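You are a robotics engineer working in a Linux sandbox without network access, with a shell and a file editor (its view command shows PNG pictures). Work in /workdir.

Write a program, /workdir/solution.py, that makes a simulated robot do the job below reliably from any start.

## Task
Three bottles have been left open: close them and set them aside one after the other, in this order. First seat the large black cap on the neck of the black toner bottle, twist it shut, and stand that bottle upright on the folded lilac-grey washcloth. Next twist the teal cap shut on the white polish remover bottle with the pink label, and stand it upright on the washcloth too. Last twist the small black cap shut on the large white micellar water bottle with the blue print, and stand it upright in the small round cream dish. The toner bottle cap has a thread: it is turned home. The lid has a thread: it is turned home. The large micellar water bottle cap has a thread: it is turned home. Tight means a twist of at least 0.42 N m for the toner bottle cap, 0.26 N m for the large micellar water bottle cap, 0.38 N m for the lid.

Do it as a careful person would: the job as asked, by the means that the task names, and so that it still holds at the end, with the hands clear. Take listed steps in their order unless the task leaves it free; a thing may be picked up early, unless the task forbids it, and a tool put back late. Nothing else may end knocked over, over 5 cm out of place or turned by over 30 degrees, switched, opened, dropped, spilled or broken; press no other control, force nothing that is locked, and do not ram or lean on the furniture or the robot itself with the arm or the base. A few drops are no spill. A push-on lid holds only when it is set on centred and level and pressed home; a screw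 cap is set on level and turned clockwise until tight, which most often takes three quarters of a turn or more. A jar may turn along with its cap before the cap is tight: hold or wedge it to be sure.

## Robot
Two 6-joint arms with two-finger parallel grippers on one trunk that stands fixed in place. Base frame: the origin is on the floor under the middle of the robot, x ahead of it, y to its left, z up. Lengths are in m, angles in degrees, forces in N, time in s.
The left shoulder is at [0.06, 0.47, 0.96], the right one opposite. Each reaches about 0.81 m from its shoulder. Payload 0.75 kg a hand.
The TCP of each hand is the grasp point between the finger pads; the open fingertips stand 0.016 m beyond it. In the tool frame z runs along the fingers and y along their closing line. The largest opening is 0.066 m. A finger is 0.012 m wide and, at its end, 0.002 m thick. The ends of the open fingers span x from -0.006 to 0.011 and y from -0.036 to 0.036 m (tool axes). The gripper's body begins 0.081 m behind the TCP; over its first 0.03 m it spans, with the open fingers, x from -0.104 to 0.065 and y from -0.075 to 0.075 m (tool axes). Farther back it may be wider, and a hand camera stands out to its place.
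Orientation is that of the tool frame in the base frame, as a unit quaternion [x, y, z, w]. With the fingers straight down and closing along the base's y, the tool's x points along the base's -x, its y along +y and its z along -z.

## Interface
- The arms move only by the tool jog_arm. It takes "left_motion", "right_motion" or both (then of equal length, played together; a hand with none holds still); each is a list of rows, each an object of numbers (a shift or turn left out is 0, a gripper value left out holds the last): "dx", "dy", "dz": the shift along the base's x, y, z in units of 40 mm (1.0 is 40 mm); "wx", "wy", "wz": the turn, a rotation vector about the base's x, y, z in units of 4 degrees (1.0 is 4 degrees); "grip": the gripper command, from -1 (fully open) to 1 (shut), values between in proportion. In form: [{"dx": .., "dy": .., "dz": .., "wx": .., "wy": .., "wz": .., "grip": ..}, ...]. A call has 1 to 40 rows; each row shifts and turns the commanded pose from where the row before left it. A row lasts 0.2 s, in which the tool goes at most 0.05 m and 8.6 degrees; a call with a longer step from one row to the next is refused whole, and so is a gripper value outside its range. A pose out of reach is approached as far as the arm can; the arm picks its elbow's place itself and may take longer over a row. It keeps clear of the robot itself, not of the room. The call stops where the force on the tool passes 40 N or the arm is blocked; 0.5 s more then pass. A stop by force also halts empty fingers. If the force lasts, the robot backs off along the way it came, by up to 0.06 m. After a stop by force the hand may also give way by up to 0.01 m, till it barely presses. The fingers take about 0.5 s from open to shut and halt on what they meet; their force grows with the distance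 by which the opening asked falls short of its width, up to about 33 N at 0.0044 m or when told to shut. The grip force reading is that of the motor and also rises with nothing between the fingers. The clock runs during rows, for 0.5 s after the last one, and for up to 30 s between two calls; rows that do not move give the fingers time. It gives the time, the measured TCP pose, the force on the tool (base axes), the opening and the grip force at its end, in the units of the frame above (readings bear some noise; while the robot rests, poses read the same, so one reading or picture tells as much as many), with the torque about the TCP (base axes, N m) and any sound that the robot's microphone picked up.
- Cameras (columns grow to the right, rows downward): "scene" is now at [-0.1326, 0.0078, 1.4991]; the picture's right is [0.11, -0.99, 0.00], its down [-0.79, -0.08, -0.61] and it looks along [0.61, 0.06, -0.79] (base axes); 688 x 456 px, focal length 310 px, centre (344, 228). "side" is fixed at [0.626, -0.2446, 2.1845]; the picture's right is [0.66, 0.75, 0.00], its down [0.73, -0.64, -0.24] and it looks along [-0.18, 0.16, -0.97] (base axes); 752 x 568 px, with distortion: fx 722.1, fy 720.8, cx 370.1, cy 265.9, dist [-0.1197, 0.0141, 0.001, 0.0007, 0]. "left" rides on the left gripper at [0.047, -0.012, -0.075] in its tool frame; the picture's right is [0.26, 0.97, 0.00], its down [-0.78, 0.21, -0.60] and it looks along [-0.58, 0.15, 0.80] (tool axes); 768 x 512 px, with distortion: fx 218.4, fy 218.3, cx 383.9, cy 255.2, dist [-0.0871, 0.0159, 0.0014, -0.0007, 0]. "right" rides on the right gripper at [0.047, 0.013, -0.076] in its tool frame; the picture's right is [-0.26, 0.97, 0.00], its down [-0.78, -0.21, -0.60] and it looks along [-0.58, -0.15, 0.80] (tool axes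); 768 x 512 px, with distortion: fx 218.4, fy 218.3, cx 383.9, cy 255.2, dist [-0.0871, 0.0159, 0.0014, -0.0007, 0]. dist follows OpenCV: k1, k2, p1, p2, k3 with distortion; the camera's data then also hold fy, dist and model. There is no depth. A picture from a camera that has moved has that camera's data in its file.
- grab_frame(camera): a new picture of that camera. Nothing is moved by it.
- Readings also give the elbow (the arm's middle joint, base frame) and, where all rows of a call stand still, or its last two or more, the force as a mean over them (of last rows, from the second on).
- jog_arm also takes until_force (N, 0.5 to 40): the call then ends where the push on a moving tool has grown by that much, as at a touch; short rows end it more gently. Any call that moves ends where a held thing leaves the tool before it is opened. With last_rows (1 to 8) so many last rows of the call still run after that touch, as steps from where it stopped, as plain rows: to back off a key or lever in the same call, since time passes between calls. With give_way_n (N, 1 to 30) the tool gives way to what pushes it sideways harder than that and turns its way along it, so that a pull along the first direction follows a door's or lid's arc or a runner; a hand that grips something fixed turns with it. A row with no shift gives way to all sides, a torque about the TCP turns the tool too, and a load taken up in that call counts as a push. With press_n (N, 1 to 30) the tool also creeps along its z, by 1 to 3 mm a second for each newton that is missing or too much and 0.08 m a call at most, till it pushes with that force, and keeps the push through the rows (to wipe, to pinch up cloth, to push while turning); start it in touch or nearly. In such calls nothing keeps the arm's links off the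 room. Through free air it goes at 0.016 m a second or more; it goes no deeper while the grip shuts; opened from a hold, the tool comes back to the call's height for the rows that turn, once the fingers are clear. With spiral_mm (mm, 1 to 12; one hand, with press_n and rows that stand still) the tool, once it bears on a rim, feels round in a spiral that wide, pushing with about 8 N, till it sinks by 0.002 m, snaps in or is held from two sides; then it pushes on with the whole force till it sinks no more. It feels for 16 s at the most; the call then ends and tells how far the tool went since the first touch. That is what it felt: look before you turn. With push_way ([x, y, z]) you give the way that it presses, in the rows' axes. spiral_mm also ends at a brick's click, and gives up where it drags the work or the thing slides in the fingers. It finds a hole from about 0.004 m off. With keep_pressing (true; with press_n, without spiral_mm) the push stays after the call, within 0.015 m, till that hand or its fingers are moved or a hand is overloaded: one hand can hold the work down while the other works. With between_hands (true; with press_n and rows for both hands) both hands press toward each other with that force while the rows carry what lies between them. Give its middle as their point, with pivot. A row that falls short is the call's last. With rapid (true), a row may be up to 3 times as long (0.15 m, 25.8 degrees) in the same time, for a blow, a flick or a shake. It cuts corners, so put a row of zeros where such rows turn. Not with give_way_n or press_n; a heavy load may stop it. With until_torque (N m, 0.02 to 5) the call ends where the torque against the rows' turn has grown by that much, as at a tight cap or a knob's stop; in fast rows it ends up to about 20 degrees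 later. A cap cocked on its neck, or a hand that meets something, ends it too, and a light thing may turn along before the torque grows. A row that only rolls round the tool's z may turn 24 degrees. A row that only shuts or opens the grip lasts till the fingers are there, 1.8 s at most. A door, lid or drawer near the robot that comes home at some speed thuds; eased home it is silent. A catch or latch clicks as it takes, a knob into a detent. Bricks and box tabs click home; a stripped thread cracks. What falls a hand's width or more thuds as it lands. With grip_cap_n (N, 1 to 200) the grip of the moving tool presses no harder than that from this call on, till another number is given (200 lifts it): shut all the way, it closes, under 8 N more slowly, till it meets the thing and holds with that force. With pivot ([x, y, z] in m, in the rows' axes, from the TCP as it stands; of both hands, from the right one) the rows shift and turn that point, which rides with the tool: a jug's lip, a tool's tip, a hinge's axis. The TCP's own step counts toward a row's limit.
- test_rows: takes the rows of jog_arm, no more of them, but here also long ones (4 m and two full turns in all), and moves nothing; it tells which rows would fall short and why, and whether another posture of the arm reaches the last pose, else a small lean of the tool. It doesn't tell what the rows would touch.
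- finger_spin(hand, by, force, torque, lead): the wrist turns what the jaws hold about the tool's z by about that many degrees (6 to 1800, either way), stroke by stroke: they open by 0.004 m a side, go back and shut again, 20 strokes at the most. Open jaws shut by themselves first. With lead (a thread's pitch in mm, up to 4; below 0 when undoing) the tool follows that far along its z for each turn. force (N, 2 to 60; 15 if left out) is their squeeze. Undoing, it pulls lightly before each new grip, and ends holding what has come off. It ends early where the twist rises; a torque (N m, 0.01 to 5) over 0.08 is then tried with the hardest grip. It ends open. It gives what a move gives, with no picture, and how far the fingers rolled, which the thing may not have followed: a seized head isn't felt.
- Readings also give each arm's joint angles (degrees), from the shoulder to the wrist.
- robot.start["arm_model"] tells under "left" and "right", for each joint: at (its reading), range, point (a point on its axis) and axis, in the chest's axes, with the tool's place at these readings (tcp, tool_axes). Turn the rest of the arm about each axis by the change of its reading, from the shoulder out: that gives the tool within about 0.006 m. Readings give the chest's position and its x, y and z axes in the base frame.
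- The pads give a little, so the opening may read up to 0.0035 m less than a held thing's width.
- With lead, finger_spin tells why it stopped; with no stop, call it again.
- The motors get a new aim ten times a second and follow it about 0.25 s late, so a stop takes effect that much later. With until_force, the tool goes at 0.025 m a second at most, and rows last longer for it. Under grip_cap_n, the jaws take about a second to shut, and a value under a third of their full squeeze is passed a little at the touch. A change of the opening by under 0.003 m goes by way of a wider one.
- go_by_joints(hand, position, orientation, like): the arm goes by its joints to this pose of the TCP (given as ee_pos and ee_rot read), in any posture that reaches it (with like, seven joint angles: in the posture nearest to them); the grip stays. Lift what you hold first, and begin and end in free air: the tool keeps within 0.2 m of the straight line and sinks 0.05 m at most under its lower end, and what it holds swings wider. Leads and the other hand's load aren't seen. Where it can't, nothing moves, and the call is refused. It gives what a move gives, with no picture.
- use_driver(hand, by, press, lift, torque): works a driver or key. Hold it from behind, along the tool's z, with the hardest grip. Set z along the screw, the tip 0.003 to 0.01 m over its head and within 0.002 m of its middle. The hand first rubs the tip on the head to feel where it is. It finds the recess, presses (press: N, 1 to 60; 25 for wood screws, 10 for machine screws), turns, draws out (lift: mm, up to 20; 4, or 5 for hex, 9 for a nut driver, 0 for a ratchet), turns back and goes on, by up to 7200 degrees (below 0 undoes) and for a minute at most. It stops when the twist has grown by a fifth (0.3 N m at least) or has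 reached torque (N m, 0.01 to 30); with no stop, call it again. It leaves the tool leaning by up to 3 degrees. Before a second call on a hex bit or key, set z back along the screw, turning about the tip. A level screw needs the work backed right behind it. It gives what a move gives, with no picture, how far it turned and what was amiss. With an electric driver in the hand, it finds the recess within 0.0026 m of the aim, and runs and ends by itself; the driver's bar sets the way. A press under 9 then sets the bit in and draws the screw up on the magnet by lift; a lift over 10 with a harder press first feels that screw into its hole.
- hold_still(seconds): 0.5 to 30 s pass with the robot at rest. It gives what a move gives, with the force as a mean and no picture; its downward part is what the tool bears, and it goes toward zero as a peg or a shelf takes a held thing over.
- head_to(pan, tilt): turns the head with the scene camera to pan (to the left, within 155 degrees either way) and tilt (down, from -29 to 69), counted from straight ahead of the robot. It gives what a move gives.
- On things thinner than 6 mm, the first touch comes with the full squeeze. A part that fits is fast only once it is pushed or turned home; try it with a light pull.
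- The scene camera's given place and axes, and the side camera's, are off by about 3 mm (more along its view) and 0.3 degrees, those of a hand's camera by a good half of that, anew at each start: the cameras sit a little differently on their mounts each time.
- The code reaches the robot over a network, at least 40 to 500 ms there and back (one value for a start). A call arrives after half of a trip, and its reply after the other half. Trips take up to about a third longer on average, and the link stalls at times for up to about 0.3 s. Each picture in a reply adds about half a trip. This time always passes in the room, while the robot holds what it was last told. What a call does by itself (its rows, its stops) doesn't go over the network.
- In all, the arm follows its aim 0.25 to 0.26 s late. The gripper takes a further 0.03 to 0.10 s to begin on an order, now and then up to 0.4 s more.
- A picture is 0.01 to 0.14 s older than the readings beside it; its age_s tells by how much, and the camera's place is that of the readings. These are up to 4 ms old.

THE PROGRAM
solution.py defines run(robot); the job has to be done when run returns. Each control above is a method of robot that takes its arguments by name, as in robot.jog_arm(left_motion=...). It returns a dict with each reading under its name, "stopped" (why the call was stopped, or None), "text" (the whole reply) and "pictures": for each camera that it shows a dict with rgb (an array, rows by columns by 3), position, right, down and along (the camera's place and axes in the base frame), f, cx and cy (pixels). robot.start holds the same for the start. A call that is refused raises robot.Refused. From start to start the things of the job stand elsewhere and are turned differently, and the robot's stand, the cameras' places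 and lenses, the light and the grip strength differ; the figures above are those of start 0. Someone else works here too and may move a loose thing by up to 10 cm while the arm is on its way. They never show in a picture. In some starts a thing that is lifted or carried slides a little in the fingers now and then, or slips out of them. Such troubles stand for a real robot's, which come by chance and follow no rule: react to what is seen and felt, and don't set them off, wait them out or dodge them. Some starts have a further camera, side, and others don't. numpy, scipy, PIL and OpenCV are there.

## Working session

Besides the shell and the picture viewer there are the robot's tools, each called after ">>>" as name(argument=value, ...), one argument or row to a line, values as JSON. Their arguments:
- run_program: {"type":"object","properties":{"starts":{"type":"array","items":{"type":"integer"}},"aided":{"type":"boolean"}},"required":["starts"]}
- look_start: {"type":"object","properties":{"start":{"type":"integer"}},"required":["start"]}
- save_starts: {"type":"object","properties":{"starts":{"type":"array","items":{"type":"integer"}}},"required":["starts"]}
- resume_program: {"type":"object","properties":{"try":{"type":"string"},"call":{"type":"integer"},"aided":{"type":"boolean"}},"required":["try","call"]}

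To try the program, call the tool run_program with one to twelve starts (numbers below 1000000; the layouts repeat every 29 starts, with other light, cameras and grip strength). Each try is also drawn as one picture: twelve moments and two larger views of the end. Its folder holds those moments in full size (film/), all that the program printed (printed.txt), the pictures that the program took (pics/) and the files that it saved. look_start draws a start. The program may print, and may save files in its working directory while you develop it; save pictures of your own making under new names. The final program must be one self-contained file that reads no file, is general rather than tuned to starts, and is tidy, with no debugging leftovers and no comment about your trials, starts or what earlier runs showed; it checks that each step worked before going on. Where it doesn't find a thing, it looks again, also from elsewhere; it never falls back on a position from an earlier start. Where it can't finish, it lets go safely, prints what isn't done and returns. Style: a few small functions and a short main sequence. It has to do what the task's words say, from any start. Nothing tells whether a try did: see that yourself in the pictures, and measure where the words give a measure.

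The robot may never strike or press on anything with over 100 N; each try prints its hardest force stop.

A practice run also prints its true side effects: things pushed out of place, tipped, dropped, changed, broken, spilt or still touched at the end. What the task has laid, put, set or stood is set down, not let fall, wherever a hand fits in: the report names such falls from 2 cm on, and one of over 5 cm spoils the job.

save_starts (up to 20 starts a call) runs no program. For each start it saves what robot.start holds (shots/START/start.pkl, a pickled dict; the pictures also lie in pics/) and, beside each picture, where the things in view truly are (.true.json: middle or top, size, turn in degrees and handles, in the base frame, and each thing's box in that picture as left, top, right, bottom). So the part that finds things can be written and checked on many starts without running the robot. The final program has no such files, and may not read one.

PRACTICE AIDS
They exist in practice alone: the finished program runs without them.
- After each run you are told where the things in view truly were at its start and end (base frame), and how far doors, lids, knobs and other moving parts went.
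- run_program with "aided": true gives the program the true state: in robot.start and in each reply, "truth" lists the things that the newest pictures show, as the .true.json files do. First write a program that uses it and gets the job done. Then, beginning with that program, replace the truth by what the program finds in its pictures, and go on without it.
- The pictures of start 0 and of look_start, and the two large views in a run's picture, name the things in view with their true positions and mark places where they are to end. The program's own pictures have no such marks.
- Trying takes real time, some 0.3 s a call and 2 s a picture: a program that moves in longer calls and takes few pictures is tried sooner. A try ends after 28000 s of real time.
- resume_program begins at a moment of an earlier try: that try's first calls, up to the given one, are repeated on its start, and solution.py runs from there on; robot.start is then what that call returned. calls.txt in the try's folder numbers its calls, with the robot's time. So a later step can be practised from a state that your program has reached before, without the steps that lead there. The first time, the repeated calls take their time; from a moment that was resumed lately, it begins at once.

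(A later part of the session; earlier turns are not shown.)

```bash
cd /workdir && ls . src dev runs && cat src/*.py
```

```text
.:
V.pkl
a1.py
a2.py
a3.py
a4.py
a5.py
dev
kin.py
m.py
m_scene.png
m_side.png
pics
runs
shots
solution.py
src
start0
tools.py
v.png
vis.py

dev:
base0.py
debug.py
e1.py
e2.py
e3.py

runs:
003_start0
004_start0
004_start1
004_start9
005_start0
006_start0

src:
10_head.py
20_thing.py
30_view.py
40_arm.py
50_world.py
"""Close three bottles and set them aside.

The right hand works from above: it brings each bottle within reach of both arms and puts its cap on.
The left hand works from the side: it holds the bottle against the twist and carries it to its place.
All the things are round, so they are found by fitting their outlines to the pictures. The same fit
keeps track of how far each hand truly is from where its motors say.
"""
import cv2
import numpy as np
from scipy.spatial.transform import Rotation

X, Y, Z = np.eye(3)
DEG = np.pi / 180
COUNTER = 0.82

SHOULDER = {"left": np.array([0.06, 0.47, 0.96]), "right": np.array([0.06, -0.47, 0.96])}
JOINT_SIGN = {"left": np.array([-1, 1, 1, -1, 1, -1]), "right": np.ones(6)}
JOINT_AXES = (Z, Y, Y, Z, Y, Z)
LINKS = (0 * Z, 0.05955 * X + 0.3 * Z, 0.3 * Z, 0 * Z, 0 * Z, 0.1997 * Z)
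# How far a joint's command runs ahead of the joint while its angle grows or shrinks.
LEAD_GROWING = np.array([0.14, -0.25, 0.0, 0.12, 0.15, 0.18]) * DEG
LEAD_SHRINKING = np.array([-0.14, -2.38, -0.72, -0.12, -0.3, -0.18]) * DEG

# Each thing's side profile as (radius, height) in mm, and the radius of the opening in its top.
SHAPES = {
    "toner bottle": ([(20, 0), (22, 3), (22, 128), (20.3, 132), (9.2, 143), (9.2, 156)], 7.8),
    "polish remover bottle": ([(21, 0), (24, 4), (24, 91), (21.3, 96.7), (11, 113.5), (11, 126)], 0),
    "micellar water bottle": ([(25, 0), (27, 3), (27, 102), (25.5, 105), (9.2, 121), (9.2, 134)], 7.7),
    "dish": ([(32.5, 0), (39.5, 4), (40.5, 25), (43, 33)], 38.8),
    "large black cap": ([(19.8, 0), (19.6, 39), (19, 40)], 0),
    "teal cap": ([(13.7, 0), (13, 17), (12.5, 18)], 0),
    "small black cap": ([(12.8, 0), (12.7, 17.5)], 0),
}


class Trouble(Exception):
    """A step did not work."""


def turn(vector):
    return Rotation.from_rotvec(vector).as_matrix()


def length(vectors):
    return np.linalg.norm(vectors, axis=-1)


def unit(vectors):
    return vectors / (length(vectors)[..., None] + 1e-12)


def ring(radius, count):
    angles = np.linspace(0, 2 * np.pi, count, endpoint=False)
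    return radius * np.c_[np.cos(angles), np.sin(angles), 0 * angles]


class Thing:
    """A solid of revolution. Its pose is the middle of its foot and its tilt about x and y."""

    def __init__(self, name, foot=(0, 0, 0), axis=Z):
        profile, bore = SHAPES[name]
        self.name, self.bore = name, bore / 1000
        self.radii, self.heights = np.array(profile).T / 1000
        self.radius, self.height = self.radii.max(), self.heights[-1]
        self.pose = np.zeros(5)
        self.put(foot, axis)

    def put(self, foot, axis=Z):
        self.pose[:] = *foot, *(unit(np.cross(Z, axis)) * np.arccos(np.clip(axis[2], -1, 1)))[:2]

    @property
    def foot(self):
        return self.pose[:3].copy()

    @property
    def axes(self):
        return turn([*self.pose[3:], 0])

    @property
    def axis(self):
        return self.axes[:, 2]

    def at(self, height):
        return self.foot + height * self.axis

    def outline(self, eye, step=0.002):
        """Points and tangents of the silhouette and of the top rim, as seen from eye."""
        eye = (eye - self.foot) @ self.axes
        radii, heights = np.r_[0, self.radii, 0], np.r_[0, self.heights, self.height]
        rise, spread = np.diff(heights), np.diff(radii)
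        facing = -spread * (eye[2] - heights[:-1]) - rise * radii[:-1]
        points, tangents = [], []
        for i in range(1, len(radii) - 1):
            around = ring(1, max(40, int(2 * np.pi * radii[i] / step)))
            below, above = (rise[k] * (around @ eye) + facing[k] > 0 for k in (i - 1, i))
            around = around[below | above if i == len(radii) - 2 else below != above]
            points.append(around * radii[i] + heights[i] * Z)
            tangents.append(np.cross(Z, around))
            limit = rise[i] * length(eye[:2])
            if abs(facing[i]) < limit:
                for angle in np.arctan2(eye[1], eye[0]) + np.array([1, -1]) * np.arccos(-facing[i] / limit):
                    out = np.array([np.cos(angle), np.sin(angle), 0])
                    slope = spread[i] * out + rise[i] * Z
                    count = max(1, int(rise[i] / step))
                    points.append(radii[i] * out + heights[i] * Z + np.outer((np.arange(count) + 0.5) / count, slope))
                    tangents.append(np.tile(unit(slope), (count, 1)))
        if self.bore and eye[2] > self.height:
            around = ring(1, max(40, int(2 * np.pi * self.bore / step)))
            points.append(around * self.bore + self.height * Z)
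            tangents.append(np.cross(Z, around))
        return np.vstack(points) @ self.axes.T + self.foot, np.vstack(tangents) @ self.axes.T

    def hides(self, points, eye, grow):
        """Which of the points lie behind this thing."""
        start = (points - self.foot) @ self.axes
        ray = (eye - points) @ self.axes + 1e-9
        nearest = -(start[:, :2] * ray[:, :2]).sum(1) / (ray[:, :2] ** 2).sum(1)
        along = np.c_[nearest, (self.heights - start[:, 2:]) / ray[:, 2:]]
        probe = start[:, None] + along[..., None] * ray[:, None]
        inside = length(probe[..., :2]) < np.interp(probe[..., 2], self.heights, self.radii) + grow
        inside &= np.abs(probe[..., 2] - self.height / 2) < self.height / 2 + 1e-6
        return (inside & (along > 0.003) & (along < 1)).any(1)


class View:
    """A picture with its camera."""

    def __init__(self, picture):
        self.image = picture["rgb"].astype(np.float32)
        self.given = (np.array(picture["position"], float),
                      Rotation.from_matrix(np.c_[picture["right"], picture["down"], picture["along"]]).as_matrix())
        self.eye, self.axes = self.given
        self.focal = np.array([picture["f"], picture.get("fy", picture["f"])])
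        self.centre = np.array([picture["cx"], picture["cy"]]) - 0.5
        self.dist = np.array(picture.get("dist", np.zeros(5)), float)
        self.free = np.ones(self.image.shape[:2], np.uint8)

    def project(self, points):
        seen = (points - self.eye) @ self.axes
        x, y = (seen[..., k] / np.maximum(seen[..., 2], 1e-3) for k in (0, 1))
        k1, k2, p1, p2, k3 = self.dist
        r2 = x * x + y * y
        gain = 1 + r2 * (k1 + r2 * (k2 + r2 * k3))
        u = x * gain + 2 * p1 * x * y + p2 * (r2 + 2 * x * x)
        v = y * gain + 2 * p2 * x * y + p1 * (r2 + 2 * y * y)
        return np.clip(np.stack([u, v], -1) * self.focal + self.centre, -5000, 5000)

    def cover(self, corners):
        """Mark what lies behind a convex part of the robot as hidden."""
        share = np.linspace(0, 1, 6)[:, None, None, None]
        between = (corners[:, None] * share + corners[None] * (1 - share)).reshape(-1, 3)
        between = between[(between - self.eye) @ self.axes[:, 2] > 0.005]
        if len(between):
            cv2.fillConvexPoly(self.free, cv2.convexHull(self.project(between).astype(np.int32)), 0)

    def contour(self, thing, others=()):
        """The visible outline: points, their pixels, normals and weights, and the share that is visible."""
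        points, tangents = thing.outline(self.eye)
        shown = (sample(self.free, self.project(points)) > 0) & ~thing.hides(points, self.eye, -0.0003)
        for other in others:
            if other.name != thing.name:
                shown &= ~other.hides(points, self.eye, 0.001)
        points = points[shown]
        pixels = self.project(points)
        step = self.project(points + 0.001 * tangents[shown]) - pixels
        return points, pixels, unit(step)[:, ::-1] * [-1, 1], np.minimum(1, length(step)), shown.mean()

    def edges(self, pixels, normals, reach):
        """How far along each normal the nearest clear edge lies, and how clear it is (0 to 1)."""
        steps = np.arange(-reach - 1, reach + 1.1, 0.5)
        across = np.linspace(-1.4, 1.4, 5)[:, None] * (normals[:, ::-1] * [1, -1])[:, None, None]
        strip = sample(self.image, pixels[:, None, None] + steps[:, None, None] * normals[:, None, None] + across)
        strip = strip.mean(2)
        change, steps = length(strip[:, 2:] - strip[:, :-2]), steps[2:-2]
        before, here, after = change[:, :-2], change[:, 1:-1], change[:, 2:]
        peaks = here * ((here >= before) & (here >= after))
        best = np.arange(len(pixels)), np.argmax(np.sqrt(peaks) * np.exp(-0.5 * (steps / reach) ** 2), 1)
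        fine = 0.25 * (before - after)[best] / np.minimum((before - 2 * here + after)[best], -1e-6)
        return steps[best[1]] + np.clip(fine, -0.25, 0.25), np.minimum(1, peaks[best] / 50)

    def measure(self, thing, others, reach):
        """For the visible outline: pixel offsets to the edges, their change with a twist of the
        thing about the origin, the edges' clarity and the points' weights."""
        points, pixels, normals, weights, _ = self.contour(thing, others)
        if not len(points):
            return np.zeros(0), np.zeros((0, 6)), np.zeros(0), np.zeros(0)
        offsets, clarity = self.edges(pixels, normals, reach)
        slope = np.stack([((self.project(points + 1e-4 * e) - pixels) * normals).sum(1) / 1e-4 for e in (X, Y, Z)], 1)
        return offsets, np.c_[slope, np.cross(points, slope)], clarity, weights

    def match(self, thing, others=()):
        """The share of the visible outline that lies on edges."""
        offsets, _, clarity, weights = self.measure(thing, others, 3)
        return (weights * (np.abs(offsets) < 0.9) * (clarity > 0.15)).sum() / (weights.sum() + 1e-9)

    def edge_field(self, blur):
        """Edge directions (as doubled angles) of about unit size, spread over a few pixels."""
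        smooth = cv2.GaussianBlur(self.image, (0, 0), 1.0)
        gx, gy = cv2.Sobel(smooth, cv2.CV_32F, 1, 0) / 8, cv2.Sobel(smooth, cv2.CV_32F, 0, 1) / 8
        xx, yy, xy = (gx * gx).sum(2), (gy * gy).sum(2), (gx * gy).sum(2)
        return cv2.GaussianBlur(np.dstack([xx - yy, 2 * xy]) * (self.free / (xx + yy + 200))[..., None], (0, 0), blur)

    def agreement(self, field, places, normals, weights):
        """How well an outline fits the edge field at each of many places."""
        doubled = np.c_[normals[:, 0] ** 2 - normals[:, 1] ** 2, 2 * normals[:, 0] * normals[:, 1]]
        return (sample(field, self.project(places)) * doubled).sum(2) @ weights / (weights.sum() + 1e-9)


def sample(image, pixels):
    grid = np.asarray(pixels, np.float32).reshape(len(pixels), -1, 2)
    return cv2.remap(image, grid, None, cv2.INTER_LINEAR).reshape(pixels.shape[:-1] + image.shape[2:])


def twist_about(point):
    """The matrix that turns a shift and turn about point into one about the origin."""
    matrix = np.eye(6)
    matrix[:3, 3:] = np.cross(point, np.eye(3)).T
    return matrix


def robust_step(slopes, offsets, weights, prior, drift, reach):
    """One least-squares step that discounts stray edges. Returns the step and the information after it."""
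    step = np.zeros(len(drift))
    for scale in np.maximum(0.5, reach / np.array([1, 2, 4, 4])):
        trust = 0.3 * weights / (1 + ((offsets - slopes @ step) / scale) ** 2) ** 2
        information = slopes.T @ (slopes * trust[:, None]) + prior
        step = np.linalg.solve(information, slopes.T @ (trust * offsets) - prior @ drift)
    return step, information


def fit(view, thing, spread, others=(), reaches=(6, 4, 3, 2, 2)):
    """Move one thing onto its outline in a view whose camera is taken as known."""
    first, prior = thing.pose.copy(), np.diag(np.array(spread) ** -2.0)
    for reach in reaches:
        offsets, slopes, clarity, weights = view.measure(thing, others, reach)
        slopes = slopes @ twist_about(thing.foot)[:, :5]
        thing.pose += robust_step(slopes, offsets, weights * clarity, prior, thing.pose - first, reach)[0]
    return view.match(thing, others)


def chain(side, angles):
    """TCP, tool axes and Jacobian of an arm."""
    point, axes, pivots = SHOULDER[side], np.eye(3), []
    for angle, axis, link in zip(angles, JOINT_AXES, LINKS):
        pivots.append((point, axes @ axis))
        axes = axes @ turn(axis * angle)
        point = point + axes @ link
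    return point, axes, np.array([np.r_[np.cross(axis, point - at), axis] for at, axis in pivots]).T


def box(xs, ys, zs):
    return np.array([[x, y, z] for x in xs for y in ys for z in zs])


class Arm:
    """One arm. Its poses are the true ones: the readings corrected by the joint errors seen so far."""

    def __init__(self, robot, side, errors):
        self.robot, self.side = robot, side
        self.joint_error, self.mount_error = errors[:6], errors[6:]
        self.fixed_joint = 5 if side == "right" else 3
        self.up = -Z
        self.lead = np.array([0, -1.2, -0.4, 0, 0, 0]) * DEG
        self.read(robot.start)

    def read(self, reply):
        self.reply = reply
        self.angles = np.delete(reply[self.side + "_joint angles"], 2) * DEG * JOINT_SIGN[self.side]
        tcp, _, jacobian = chain(self.side, self.angles)
        self.angles[:3] += np.linalg.solve(jacobian[:3, :3], reply[self.side + "_ee_pos"] - tcp)
        self.opening = reply[self.side + "_opening"]
        return reply

    @property
    def tcp(self):
        return chain(self.side, self.angles + self.joint_error)[0]

    @property
    def axes(self):
        return chain(self.side, self.angles + self.joint_error)[1]

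    def fingers(self, opening):
        """The fingers as convex parts in tool axes."""
        cuts = [box(xs, (-0.001, thick), (z,)) + Y * opening / 2 for xs, thick, z in (
            ((-0.006, 0.011), 0.003, 0.017), ((-0.014, 0.019), 0.022, -0.03),
            ((-0.02, 0.021), 0.044, -0.05), ((-0.03, 0.021), 0.044, -0.08))]
        return [np.vstack(cuts[i:i + 2]) * [1, sign, 1] for i in range(3) for sign in (1, -1)]

    def correct(self, view):
        """Put the hand's camera where it truly is. Returns its twist per change of the errors."""
        read_tcp, read_axes, _ = chain(self.side, self.angles)
        tcp, axes, jacobian = chain(self.side, self.angles + self.joint_error)
        change = axes @ read_axes.T
        view.eye = tcp + change @ (view.given[0] - read_tcp) + axes @ self.mount_error
        view.axes = change @ view.given[1]
        return np.c_[twist_about(tcp) @ jacobian, np.r_[axes, np.zeros((3, 3))]]

    def solve(self, tcp, up, angles):
        """Joint angles that put the TCP there with the tool's vector up upright; one joint stays as given."""
        angles, moving = angles.copy(), np.arange(6) != self.fixed_joint
        for _ in range(30):
            point, axes, jacobian = chain(self.side, angles + self.joint_error)
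            miss = np.r_[tcp - point, np.cross(axes @ up, Z)[:2]]
            if length(miss) < 1e-5:
                return angles
            step = np.linalg.solve(jacobian[:5, moving], miss)
            angles[moving] += step * min(1, 0.3 / np.abs(step).max())
            angles[2] = max(angles[2], 20 * DEG)
        raise Trouble(f"the {self.side} hand cannot reach {np.round(tcp, 3)}")

    def jog(self, rows, **options):
        return self.read(self.robot.jog_arm(**{self.side + "_motion": rows}, **options))

    def follow(self, path, **options):
        """Run through joint angles, with each command ahead of its joint by what friction holds back."""
        start = last = self.angles
        tcp, axes, _ = chain(self.side, last + self.lead)
        rows = []
        for angles in path:
            change = (angles - last) * len(path)
            self.lead = np.select([change > 0.04 * DEG, change < -0.04 * DEG], [LEAD_GROWING, LEAD_SHRINKING], self.lead)
            new_tcp, new_axes, _ = chain(self.side, angles + self.lead)
            row = np.r_[(new_tcp - tcp) / 0.04, Rotation.from_matrix(new_axes @ axes.T).as_rotvec() / (4 * DEG)]
            parts = int(max(length(row[:3]) / 1.2, length(row[3:]) / 2.1)) + 1
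            rows += [dict(zip(("dx", "dy", "dz", "wx", "wy", "wz"), (row / parts).tolist()))] * parts
            tcp, axes, last = new_tcp, new_axes, angles
        for first in range(0, len(rows), 40):
            reply = self.jog(rows[first:first + 40], **options)
            if reply["stopped"] or "out of reach" in reply["text"]:
                return False
        self.strain = last + self.lead - self.angles
        self.lead = np.clip(self.strain, LEAD_SHRINKING, LEAD_GROWING)
        return True

    def move(self, tcp, roll=None, step=0.02, **options):
        """Go there in a straight line. Tells whether the arm got through."""
        start, start_up, angles = self.tcp, self.axes[2], self.angles.copy()
        first = angles[self.fixed_joint]
        goal = roll if roll is not None else first if self.side == "right" else 0
        count = int(max(length(tcp - start) / step, abs(goal - first) / (7 * DEG), length(self.up - start_up) / 0.1)) + 1
        path = []
        for share in np.arange(1, count + 1) / count:
            angles[self.fixed_joint] = first + share * (goal - first)
            angles = self.solve(start + share * (tcp - start), unit(start_up + share * (self.up - start_up)), angles)
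            path.append(angles.copy())
        return self.follow(path, **options)

    def settle(self, tcp, within=0.001, tries=5):
        """Repeat short moves until the TCP rests there."""
        for _ in range(tries):
            if length((tcp - self.tcp) * [1, 1, 0.6]) < within and length(self.axes[2] - self.up) < 0.7 * DEG:
                break
            self.move(tcp, step=0.004)

    def grip(self, opening, **options):
        self.jog([{"grip": float(np.clip(1 - opening / 0.033, -1, 1))}, {}], **options)


STANDING = np.array([0.01, 0.01, 1e-4, 1e-3, 1e-3])


class World:
    """What is known of the things, the arms' errors and the head camera's error, with its covariance."""

    def __init__(self, robot):
        self.robot = robot
        self.slots = {"right": slice(0, 9), "left": slice(9, 18), "scene": slice(18, 24)}
        self.slots.update({name: slice(24 + 5 * i, 29 + 5 * i) for i, name in enumerate(SHAPES)})
        arm_spread = np.r_[np.array([1, 1, 1.5, 2.5, 2.5, 3]) * DEG, [0.0015] * 3]
        spread = np.r_[arm_spread, arm_spread, [0.003] * 3, [0.3 * DEG] * 3, np.tile(STANDING, len(SHAPES))]
        self.state, self.covariance = np.zeros(len(spread)), np.diag(spread ** 2)
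        self.arms = {side: Arm(robot, side, self.state[self.slots[side]]) for side in SHOULDER}
        self.left, self.right = self.arms["left"], self.arms["right"]
        self.things = {name: Thing(name) for name in SHAPES}
        for name, thing in self.things.items():
            thing.pose = self.state[self.slots[name]]
        self.known = []

    def note(self, thing, foot, spread=STANDING, axis=Z):
        """Start a thing afresh at a place."""
        slot = self.slots[thing.name]
        thing.put(foot, axis)
        self.covariance[slot, :] = self.covariance[:, slot] = 0
        self.covariance[slot, slot] = np.diag(np.array(spread) ** 2)
        if thing not in self.known:
            self.known.append(thing)

    def forget(self, thing):
        if thing in self.known:
            self.known.remove(thing)

    def loosen(self, name, spread):
        index = self.slots[name].start + np.arange(len(spread))
        self.covariance[index, index] += np.array(spread) ** 2

    def correct(self, view):
        if view.camera in self.arms:
            return self.arms[view.camera].correct(view)
        error = self.state[self.slots["scene"]]
        view.eye, view.axes = view.given[0] + error[:3], turn(error[3:]) @ view.given[1]
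        return twist_about(view.eye)

    def picture(self, camera):
        view = View(self.robot.grab_frame(camera=camera)["pictures"][camera])
        view.camera = camera
        self.correct(view)
        for arm in self.arms.values():
            for part in arm.fingers(arm.opening):
                view.cover(part @ arm.axes.T + arm.tcp)
        return view

    def find_turn(self, view, span=8):
        """Search for the turn of the hand about its fingertips that lays all outlines on their edges."""
        arm = self.arms[view.camera]
        contours = [view.contour(thing, self.known) for thing in self.known]
        points, normals, weights = (np.concatenate([c[k] for c in contours])[::3] for k in (0, 2, 3))
        steps = np.arange(-span, span + 1) * DEG
        turns = box(steps, steps, steps)
        places = np.einsum("kij,nj->kni", turn(turns), points - arm.tcp) + arm.tcp
        best = turns[np.argmax(view.agreement(view.edge_field(1.5), places, normals, weights))]
        jacobian = chain(arm.side, arm.angles + arm.joint_error)[2]
        return np.linalg.solve(jacobian.T @ jacobian + 1e-4 * np.eye(6), jacobian.T @ np.r_[0, 0, 0, -best])

    def update(self, view, first=False, hiding=()):
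        """Fit the camera and the known things to a picture together. Returns each visible thing's match."""
        if view.camera in self.arms:
            self.loosen(view.camera, np.array([0.06, 0.06, 0.08, 0.15, 0.15, 0.15]) * DEG)
        for thing in self.known:
            self.loosen(thing.name, [0.0003] * 2)
        before, prior = self.state.copy(), np.linalg.inv(self.covariance)
        guess = self.find_turn(view) if first else 0
        others = [*self.known, *hiding]
        used = [thing for thing in self.known if view.contour(thing, others)[4] > 0.2]
        matches = {}
        while used:
            if first:
                self.arms[view.camera].joint_error += guess
            for reach in (8, 6, 4, 3, 2, 2) if view.camera in self.arms else (3, 2, 2):
                motion, blocks = self.correct(view), []
                for thing in used:
                    offsets, slopes, clarity, weights = view.measure(thing, others, reach)
                    rows = np.zeros((len(offsets), len(before)))
                    rows[:, self.slots[view.camera]] = -slopes @ motion
                    rows[:, self.slots[thing.name]] = slopes @ twist_about(thing.foot)[:, :5]
                    blocks.append((rows, offsets, weights * clarity))
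                step, information = robust_step(*map(np.concatenate, zip(*blocks)), prior, self.state - before, reach)
                self.state += step
            self.correct(view)
            matches.update({thing: view.match(thing, others) for thing in used})
            worst = min(used, key=matches.get)
            if matches[worst] > 0.5:
                self.covariance = np.linalg.inv(information)
                break
            used.remove(worst)
            self.state[:] = before
        self.correct(view)
        return matches
```

```bash
cd /workdir && cat dev/debug.py dev/e3.py tools.py m.py; tail -40 runs/006_start0/printed.txt; tail -8 runs/006_start0/calls.txt
```

```text
# ---- development only ----
import pickle
np.set_printoptions(precision=4, suppress=True, linewidth=220)
TRUE_NAME={"toner bottle":"toner bottle","polish remover bottle":"polish remover bottle","micellar water bottle":"large micellar water bottle","dish":"trinket dish","large black cap":"toner bottle cap","teal cap":"lid","small black cap":"large micellar water bottle cap"}
TRUTH={}; LOG=[]; NCALL=[0]
class Spy:
    def __init__(s,robot): s.r=robot; s.start=robot.start; s.Refused=robot.Refused; s.take(robot.start)
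    def take(s,r):
        for t in r.get('truth',[]): TRUTH[t['name']]=t
    def __getattr__(s,name):
        def call(**k):
            r=getattr(s.r,name)(**k); s.take(r); NCALL[0]+=1
            if name=='grab_frame': s.pic=r['pictures'][k['camera']]; return r
            h=k.get('hand') or ('left' if 'left_motion' in k else 'right')
            if 't' not in r: print(NCALL[0],name,r['text']); return r
            opts={a:(len(b) if 'motion' in a else b) for a,b in k.items() if a not in('hand','position','orientation','like')}
            extra=[l for l in r['text'].split('\n') if l.split(':')[0] not in s.start and 'joints allow' not in l and 'mean force' not in l and 'stops so far' not in l]
            print(f"#{NCALL[0]} {r['t']:.0f}s {name if name!='jog_arm' else ''}{opts} p",r[h+'_ee_pos'],'F',r[h+'_ft_force'],'T',r[h+'_torque'],'o',r[h+'_opening'],r[h+'_finger_force'],'q',r[h+'_joint angles'][4:],*extra)
            return r
        return call
def true_foot(name):
    t=TRUTH[TRUE_NAME[name]]; return np.array([*t['centre'][:2],t['foot_top_z'][0]])
def tell(*names):
    for n in names:
        t=TRUTH.get(TRUE_NAME[n]); print('   TRUE',n,t and {k:v for k,v in t.items() if k not in ('name','size')})
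def draw(view,things,tag=''):
    im=(view.image*(.75+.25*view.free[...,None])).astype(np.uint8); im=cv2.resize(im,None,fx=2,fy=2,interpolation=cv2.INTER_CUBIC)
    for t in things:
        for u in view.contour(t,things)[1]:
            cv2.circle(im,tuple(np.round((u*2+.5)*16).astype(int).tolist()),8,(0,255,0),-1,cv2.LINE_AA,4)
    cv2.imwrite(f'fit_{NCALL[0]:03d}_{view.camera}{tag}.jpg',im[:,:,::-1],[1,88])
_update=World.update
def update(self,view,*a,**k):
    arm=self.arms.get(view.camera); p0=arm.tcp if arm else view.eye; R0=view.axes
    m=_update(self,view,*a,**k)
    print(f'#{NCALL[0]} LOOK',view.camera,'shift',(((arm.tcp if arm else view.eye)-p0)*1e3).round(1),Rotation.from_matrix(view.axes@R0.T).as_rotvec(degrees=True).round(2),{t.name[:7]:round(float(v),2) for t,v in m.items()},*(((arm.joint_error/DEG).round(2),(arm.mount_error*1e3).round(1)) if arm else ()))
    draw(view,self.known+list(k.get('hiding',())))
    return m
World.update=update

_follow=Arm.follow
def follow(self,path,**k):
    q0=self.angles.copy(); l0=self.lead.copy(); ok=_follow(self,path,**k)
    if ok: LOG.append((NCALL[0],self.side,q0,l0,np.array(path),self.angles.copy(),self.strain.copy(),self.opening)); pickle.dump(LOG,open('moves.pkl','wb'))
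    return ok
Arm.follow=follow
def side_posture(arm,tcp,pitch):
    arm.up=np.array([-np.cos(pitch),0,-np.sin(pitch)])
    d=tcp-SHOULDER['left']
    q=arm.solve(tcp,arm.up,np.array([np.arctan2(d[1],d[0]),.3,2.,0,-.4,0]))
    p,R,_=chain('left',q+arm.lead)
    arm.read(arm.robot.go_by_joints(hand='left',position=p.tolist(),orientation=Rotation.from_matrix(R).as_quat().tolist(),like=np.insert(q*JOINT_SIGN['left']/DEG,2,0).tolist()))
def run(robot):
    robot=Spy(robot); w=World(robot); L,R=w.left,w.right
    for n,t in w.things.items(): w.note(t,true_foot(n),[.0004,.0004,1e-4,1e-3,1e-3])
    bottle,cap=w.things['toner bottle'],w.things['large black cap']
    L.move(np.array([.3,.08,1.08]))
    w.update(w.picture('left'),first=True)
    head=unit((bottle.foot-SHOULDER['left'])*[1,1,0])
    side_posture(L,np.array([.4,.15,1.02]),12*DEG)
    mid=w.things['small black cap'].foot+[-.02,-.04,.22]
    R.move(mid,roll=0); w.update(w.picture('right'),first=True)
    R.move(mid,roll=130*DEG); w.update(w.picture('right'))
    R.move(mid,roll=-110*DEG); w.update(w.picture('right'))
    R.move(cap.at(.2),roll=-40*DEG)
    R.move(cap.at(.08)); w.update(w.picture('right'))
    R.settle(cap.at(.07))
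    R.move(cap.at(.032),step=.008); R.settle(cap.at(.032)); w.update(w.picture('right')); R.settle(cap.at(.032))
    print('cap in tool',(cap.foot-R.tcp)@R.axes)
    R.grip(0); hold=(cap.foot-R.tcp)@R.axes*[1,0,1]; w.forget(cap)
    R.move(R.tcp+[0,0,.19])
    def held():
        v=w.picture('right'); cap.put(R.tcp+R.axes@hold,-R.axes[:,2]); w.update(v,hiding=[cap]); cap.put(R.tcp+R.axes@hold,-R.axes[:,2])
        m=fit(v,cap,[.002,.002,.002,.05,.05]); draw(v,w.known+[cap],'h')
        print('held',m,(cap.foot-R.tcp)@R.axes,cap.axis@R.axes,'world',cap.at(cap.height/2),'bottle',bottle.at(bottle.height),bottle.axis); tell(cap.name,bottle.name)
    held()
    g=.065
    R.move(bottle.at(bottle.height+.075)-R.axes[:,0]*.03); held()
    L.move(bottle.at(.12)-head*.14); w.update(w.picture('left'))
    L.move(bottle.at(g)-head*.06); L.settle(bottle.at(g)-head*.05); w.update(w.picture('left'))
    L.settle(bottle.at(g)-head*.045)
    L.move(bottle.at(g),step=.008); L.settle(bottle.at(g)); w.update(w.picture('left')); L.settle(bottle.at(g))
    L.grip(0)
    w.note(bottle,bottle.foot,[.002,.002,.0003,.02,.02])
    R.move(bottle.at(bottle.height+.05)-R.axes[:,0]*.03); held()
    R.move(bottle.at(bottle.height+.012)-R.axes@hold);R.settle(bottle.at(bottle.height+.008)-R.axes@hold); held()
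    R.settle(bottle.at(bottle.height+.004)-R.axes@hold)
    for d in (0,-.004,-.008,-.012,-.016,-.02):
        R.move(bottle.at(bottle.height+d)-R.axes@hold,step=.002); print(d,'cap foot - mouth',R.tcp+R.axes@hold-bottle.at(bottle.height),'strain',R.strain/DEG)
        if R.strain[1]>.1*DEG: break
    held(); w.picture('scene')
    R.jog([{}]*5,press_n=5); print('cap foot - mouth',R.tcp+R.axes@hold-bottle.at(bottle.height)); held()
    pickle.dump((w.state,w.covariance),open('state.pkl','wb'))
    R.read(robot.finger_spin(hand='right',by=720,force=20,torque=.55,lead=3)); print('cap foot - mouth',R.tcp+R.axes@hold-bottle.at(bottle.height)); held()
    w.picture('scene'); w.picture('left')
import pickle, json, glob, os, numpy as np
def load(n):
    s=pickle.load(open(f'/workdir/shots/{n}/start.pkl','rb'))
    T={}
    for f in glob.glob(f'/workdir/shots/{n}/pics/*.true.json'):
        for t in json.load(open(f))['things']: T[t['name']]=t
    return s,T
import cv2
from scipy.spatial.transform import Rotation as Rot
np.set_printoptions(precision=4, suppress=True, linewidth=200)
def proj(c,P):
    A=np.array([c['right'],c['down'],c['along']]); q=(np.asarray(P,float)-c['position'])@A.T
    x=q[...,0]/q[...,2];y=q[...,1]/q[...,2]
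    k1,k2,p1,p2,k3=c.get('dist',np.zeros(5)); r2=x*x+y*y; g=1+k1*r2+k2*r2**2+k3*r2**3
    u=x*g+2*p1*x*y+p2*(r2+2*x*x); v=y*g+p1*(r2+2*y*y)+2*p2*x*y
    return np.stack([c['f']*u+c['cx'],c.get('fy',c['f'])*v+c['cy']],-1)
def circ(c,r,n=60):
    a=np.linspace(0,2*np.pi,n); return np.array(c)+np.c_[r*np.cos(a),r*np.sin(a),0*a]
def draw(im,uv,col,s=1,off=(0,0)):
    uv=(np.asarray(uv)-off+.5)*s-.5
    if np.abs(uv).max()<1e4: cv2.polylines(im,[np.round(uv*16).astype(np.int32)],False,col,1,cv2.LINE_AA,4)
def overlay(c,T):
    im=c['rgb'].copy()
    for t in T:
        if 'size' in t:
            for z in t['foot_top_z']: draw(im,proj(c,circ([*t['centre'][:2],z],t['size'][0]/2 if z<.9 else .01)),(0,255,0))
    return im
def mont(ims,n,name='v.png'):
    ims=list(ims)
    while len(ims)%n: ims.append(ims[0]*0)
    cv2.imwrite('/workdir/'+name,np.vstack([np.hstack(ims[i:i+n]) for i in range(0,len(ims),n)])[:,:,::-1])
def log(run): return pickle.load(open(sorted(glob.glob(f'/workdir/runs/{run}*/log.pkl'))[-1],'rb'))
import sys,glob,cv2,numpy as np
# m.py run cols scale crop(x0,y0,x1,y1 fractions or -) patterns...
run=sorted(glob.glob(f'/workdir/runs/{sys.argv[1]}*'))[0]; n=int(sys.argv[2]); W=int(sys.argv[3])
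c=[0,0,1,1] if sys.argv[4]=='-' else list(map(float,sys.argv[4].split(',')))
ims=[]
for p in sys.argv[5:]:
    for f in sorted(glob.glob(f'{run}/{p}')):
        im=cv2.imread(f); h,w=im.shape[:2]; im=im[int(c[1]*h):int(c[3]*h),int(c[0]*w):int(c[2]*w)]
        H=int(W*(c[3]-c[1])/(c[2]-c[0])*2/3); im=cv2.resize(im,(W,H),interpolation=cv2.INTER_AREA if im.shape[1]>W else cv2.INTER_CUBIC)
        cv2.putText(im,f.split('/')[-1][:-4],(4,14),0,.5,(0,255,255),1); ims.append(im)
while len(ims)%n: ims.append(ims[0]*0)
cv2.imwrite('/workdir/v.png',np.vstack([np.hstack(ims[i:i+n]) for i in range(0,len(ims),n)]))
   TRUE toner bottle {'centre': [0.401, -0.158, 0.898], 'yaw': 89.0, 'tilt': 0, 'foot_top_z': [0.82, 0.976]}
#46 78s {'right_motion': 2} p [0.4026, -0.1555, 1.0197] F [15.5, 14.8, 5.2] T [-0.32, 0.21, -0.05] o 0.0384 32.9 q [-0.2, 89.4, -39.8]
#47 79s {'right_motion': 1} p [0.4012, -0.1561, 1.0201] F [17.3, 13.7, 4.4] T [-0.2, 0.31, 0.03] o 0.0384 33.6 q [-0.4, 89.0, -39.6]
#48 80s {'right_motion': 1} p [0.4004, -0.1546, 1.0153] F [1.6, 0.9, 4.2] T [-0.16, 0.13, 0.01] o 0.0384 32.9 q [-0.1, 87.9, -39.8]
#49 81s {'right_motion': 1} p [0.4, -0.1551, 1.0167] F [-12.3, -12.2, -6.7] T [0.3, -0.29, -0.01] o 0.0384 32.4 q [-0.1, 88.3, -39.8]
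#50 82s {'right_motion': 1} p [0.4005, -0.1544, 1.0199] F [-14.0, -13.2, -7.2] T [0.24, -0.26, 0.0] o 0.0384 33.2 q [-0.1, 88.9, -39.8]
#51 LOOK right shift [-0.2 -0.2 -0. ] [-0.06  0.07 -0.07] {'toner b': 0.73, 'polish ': 0.94, 'micella': 0.93} [-0.43  0.25 -0.15  0.19  0.99 -5.33] [-0.6 -0.8 -2.1]
held 0.7129580875291905 [-0.0015 -0.001   0.0323] [-0.0073  0.0053 -1.    ] world [ 0.4013 -0.1567  1.0064] bottle [ 0.4007 -0.1579  0.976 ] [ 0.0031 -0.0004  1.    ]
   TRUE large black cap {'centre': [0.402, -0.156, 1.006], 'yaw': -150.0, 'tilt': 0, 'foot_top_z': [0.985, 1.026]}
   TRUE toner bottle {'centre': [0.4, -0.157, 0.898], 'yaw': 89.0, 'tilt': 0, 'foot_top_z': [0.82, 0.976]}
#52 84s {'right_motion': 2} p [0.4016, -0.1552, 1.0171] F [17.1, 15.0, 4.5] T [-0.2, 0.39, 0.01] o 0.0384 33.0 q [-0.4, 88.1, -39.8]
#53 86s {'right_motion': 1} p [0.4002, -0.1554, 1.0148] F [15.8, 14.2, 5.8] T [-0.19, 0.31, 0.03] o 0.0384 33.0 q [-0.4, 87.5, -39.7]
#54 87s {'right_motion': 3} p [0.4003, -0.1553, 1.0113] F [1.1, 1.2, 7.7] T [-0.35, 0.24, -0.03] o 0.0384 32.5 q [-0.2, 87.1, -39.8]
0 cap foot - mouth [-0.0004 -0.0005  0.0005] strain [-0.117  -0.1551 -0.0451  0.1252 -0.3917  0.02  ]
#55 89s {'right_motion': 3} p [0.4006, -0.1549, 1.0054] F [1.4, 1.4, 7.1] T [-0.3, 0.2, 0.0] o 0.0384 33.5 q [-0.2, 86.1, -39.8]
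-0.004 cap foot - mouth [-0.0002 -0.0001 -0.0054] strain [-0.1183 -0.2808 -0.2153  0.1253 -0.1265  0.02  ]
#56 90s {'right_motion': 2} p [0.4005, -0.1547, 1.0004] F [-0.5, 3.0, 2.8] T [-0.09, 0.14, 0.03] o 0.0384 33.3 q [-0.1, 85.4, -39.9]
-0.008 cap foot - mouth [-0.0004  0.     -0.0104] strain [-0.1019 -0.4514 -0.1899  0.0253 -0.1652  0.12  ]
#57 91s {'right_motion': 1} p [0.4006, -0.1545, 0.9999] F [14.1, 15.2, 6.0] T [-0.34, 0.32, -0.06] o 0.0384 33.3 q [0.0, 85.2, -39.9]
-0.012 cap foot - mouth [-0.0003  0.0003 -0.0109] strain [-0.0586 -2.4592  0.3378 -0.3147 -0.6906  0.12  ]
#58 93s {'right_motion': 3} p [0.3994, -0.1554, 0.9998] F [13.2, 12.0, 9.7] T [-0.41, 0.83, -0.02] o 0.0384 32.2 q [0.0, 83.8, -39.7]
-0.016 cap foot - mouth [-0.0011 -0.0002 -0.011 ] strain [-0.0404 -1.4609 -0.4592 -0.3147 -0.0281 -0.08  ]
#59 94s {'right_motion': 5} p [0.3998, -0.1544, 0.9992] F [6.4, 7.5, 23.8] T [-0.46, 0.96, 0.0] o 0.0384 33.0 q [0.0, 82.9, -39.7]
-0.02 cap foot - mouth [-0.0004  0.001  -0.0116] strain [-0.0779  0.8893 -0.1554 -0.3147  0.0864 -0.08  ]
#60 LOOK right shift [-0.2 -0.2  0.2] [-0.08  0.02  0.11] {'toner b': 0.58, 'polish ': 0.89, 'dish': 0.55} [-0.41  0.23 -0.16  0.15  1.09 -5.4 ] [-0.6 -0.8 -2.1]
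held 0.6782517871551038 [-0.001  -0.0007  0.0319] [-0.0203  0.0016 -0.9998] world [ 0.4004 -0.1569  0.9862] bottle [ 0.4006 -0.1579  0.976 ] [ 0.0025 -0.0018  1.    ]
   TRUE large black cap {'centre': [0.401, -0.156, 0.985], 'yaw': -150.0, 'tilt': 0, 'foot_top_z': [0.965, 1.005]}
   TRUE toner bottle {'centre': [0.401, -0.156, 0.898], 'yaw': 88.0, 'tilt': 0, 'foot_top_z': [0.82, 0.976]}
#62 98s {'right_motion': 5, 'press_n': 5} p [0.3998, -0.1544, 0.9993] F [0.1, 1.8, 15.6] T [-0.18, 0.53, -0.06] o 0.0384 32.8 q [0.0, 83.0, -39.7]
cap foot - mouth [-0.0006  0.0008 -0.0114]
#63 LOOK right shift [-0.1 -0.   0.1] [-0.01  0.02  0.02] {'toner b': 0.64, 'polish ': 0.89, 'micella': 0.96, 'dish': 0.62} [-0.41  0.23 -0.18  0.15  1.12 -5.42] [-0.6 -0.8 -2.1]
held 0.6729371982170692 [-0.001  -0.0006  0.0319] [-0.0201 -0.0001 -0.9998] world [ 0.4002 -0.1569  0.9863] bottle [ 0.4006 -0.1578  0.976 ] [ 0.0022 -0.0025  1.    ]
   TRUE large black cap {'centre': [0.401, -0.156, 0.985], 'yaw': -150.0, 'tilt': 0, 'foot_top_z': [0.965, 1.005]}
   TRUE toner bottle {'centre': [0.401, -0.156, 0.898], 'yaw': 88.0, 'tilt': 0, 'foot_top_z': [0.82, 0.976]}
#64 151s finger_spin{'by': 720, 'force': 20, 'torque': 0.55, 'lead': 3} p [0.4006, -0.1552, 1.0258] F [-8.5, -6.8, -7.2] T [0.2, -0.37, 0.01] o 0.0656 0.1 q [0.1, 90.0, 175.2] fingers rolled: 192.0 strokes: 4
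cap foot - mouth [-0.001  -0.0021  0.0153]
#65 LOOK right shift [ 0.2  0.4 -0.2] [ 0.09 -0.   -0.07] {'toner b': 0.57, 'polish ': 0.84, 'micella': 0.67, 'dish': 0.73, 'teal ca': 0.47} [-0.41  0.27 -0.2   0.21  1.05 -5.35] [-0.6 -0.8 -2.2]
held 0.14552346075822364 [-0.0009 -0.0006  0.034 ] [-0.004  -0.0061 -1.    ] world [ 0.3992 -0.1593  1.0106] bottle [ 0.4005 -0.1576  0.976 ] [ 0.0018 -0.0024  1.    ]
   TRUE large black cap {'centre': [0.4, -0.159, 0.986], 'yaw': 20.0, 'tilt': 1, 'foot_top_z': [0.966, 1.007]}
   TRUE toner bottle {'centre': [0.399, -0.157, 0.901], 'yaw': 88.0, 'tilt': 1, 'foot_top_z': [0.822, 0.979]}
60 94.9 s grab_frame
61 95.7 s grab_frame
62 97.8 s jog_arm
63 98.2 s grab_frame
64 151.3 s finger_spin
65 151.7 s grab_frame
66 152.7 s grab_frame
67 153.3 s grab_frame
```

```bash
cd /workdir && cat > solution.py <<'E'
import numpy as np
def run(robot):
    r=robot.finger_spin(hand='right',by=720,force=20,torque=.55,lead=3)
    print(r['text']); print([k for k in r]); print(r['stopped'])
    for c in ('scene','right','left'):
        r=robot.grab_frame(camera=c)
    print(r.get('truth'))
E
```

```text
(no output)
```

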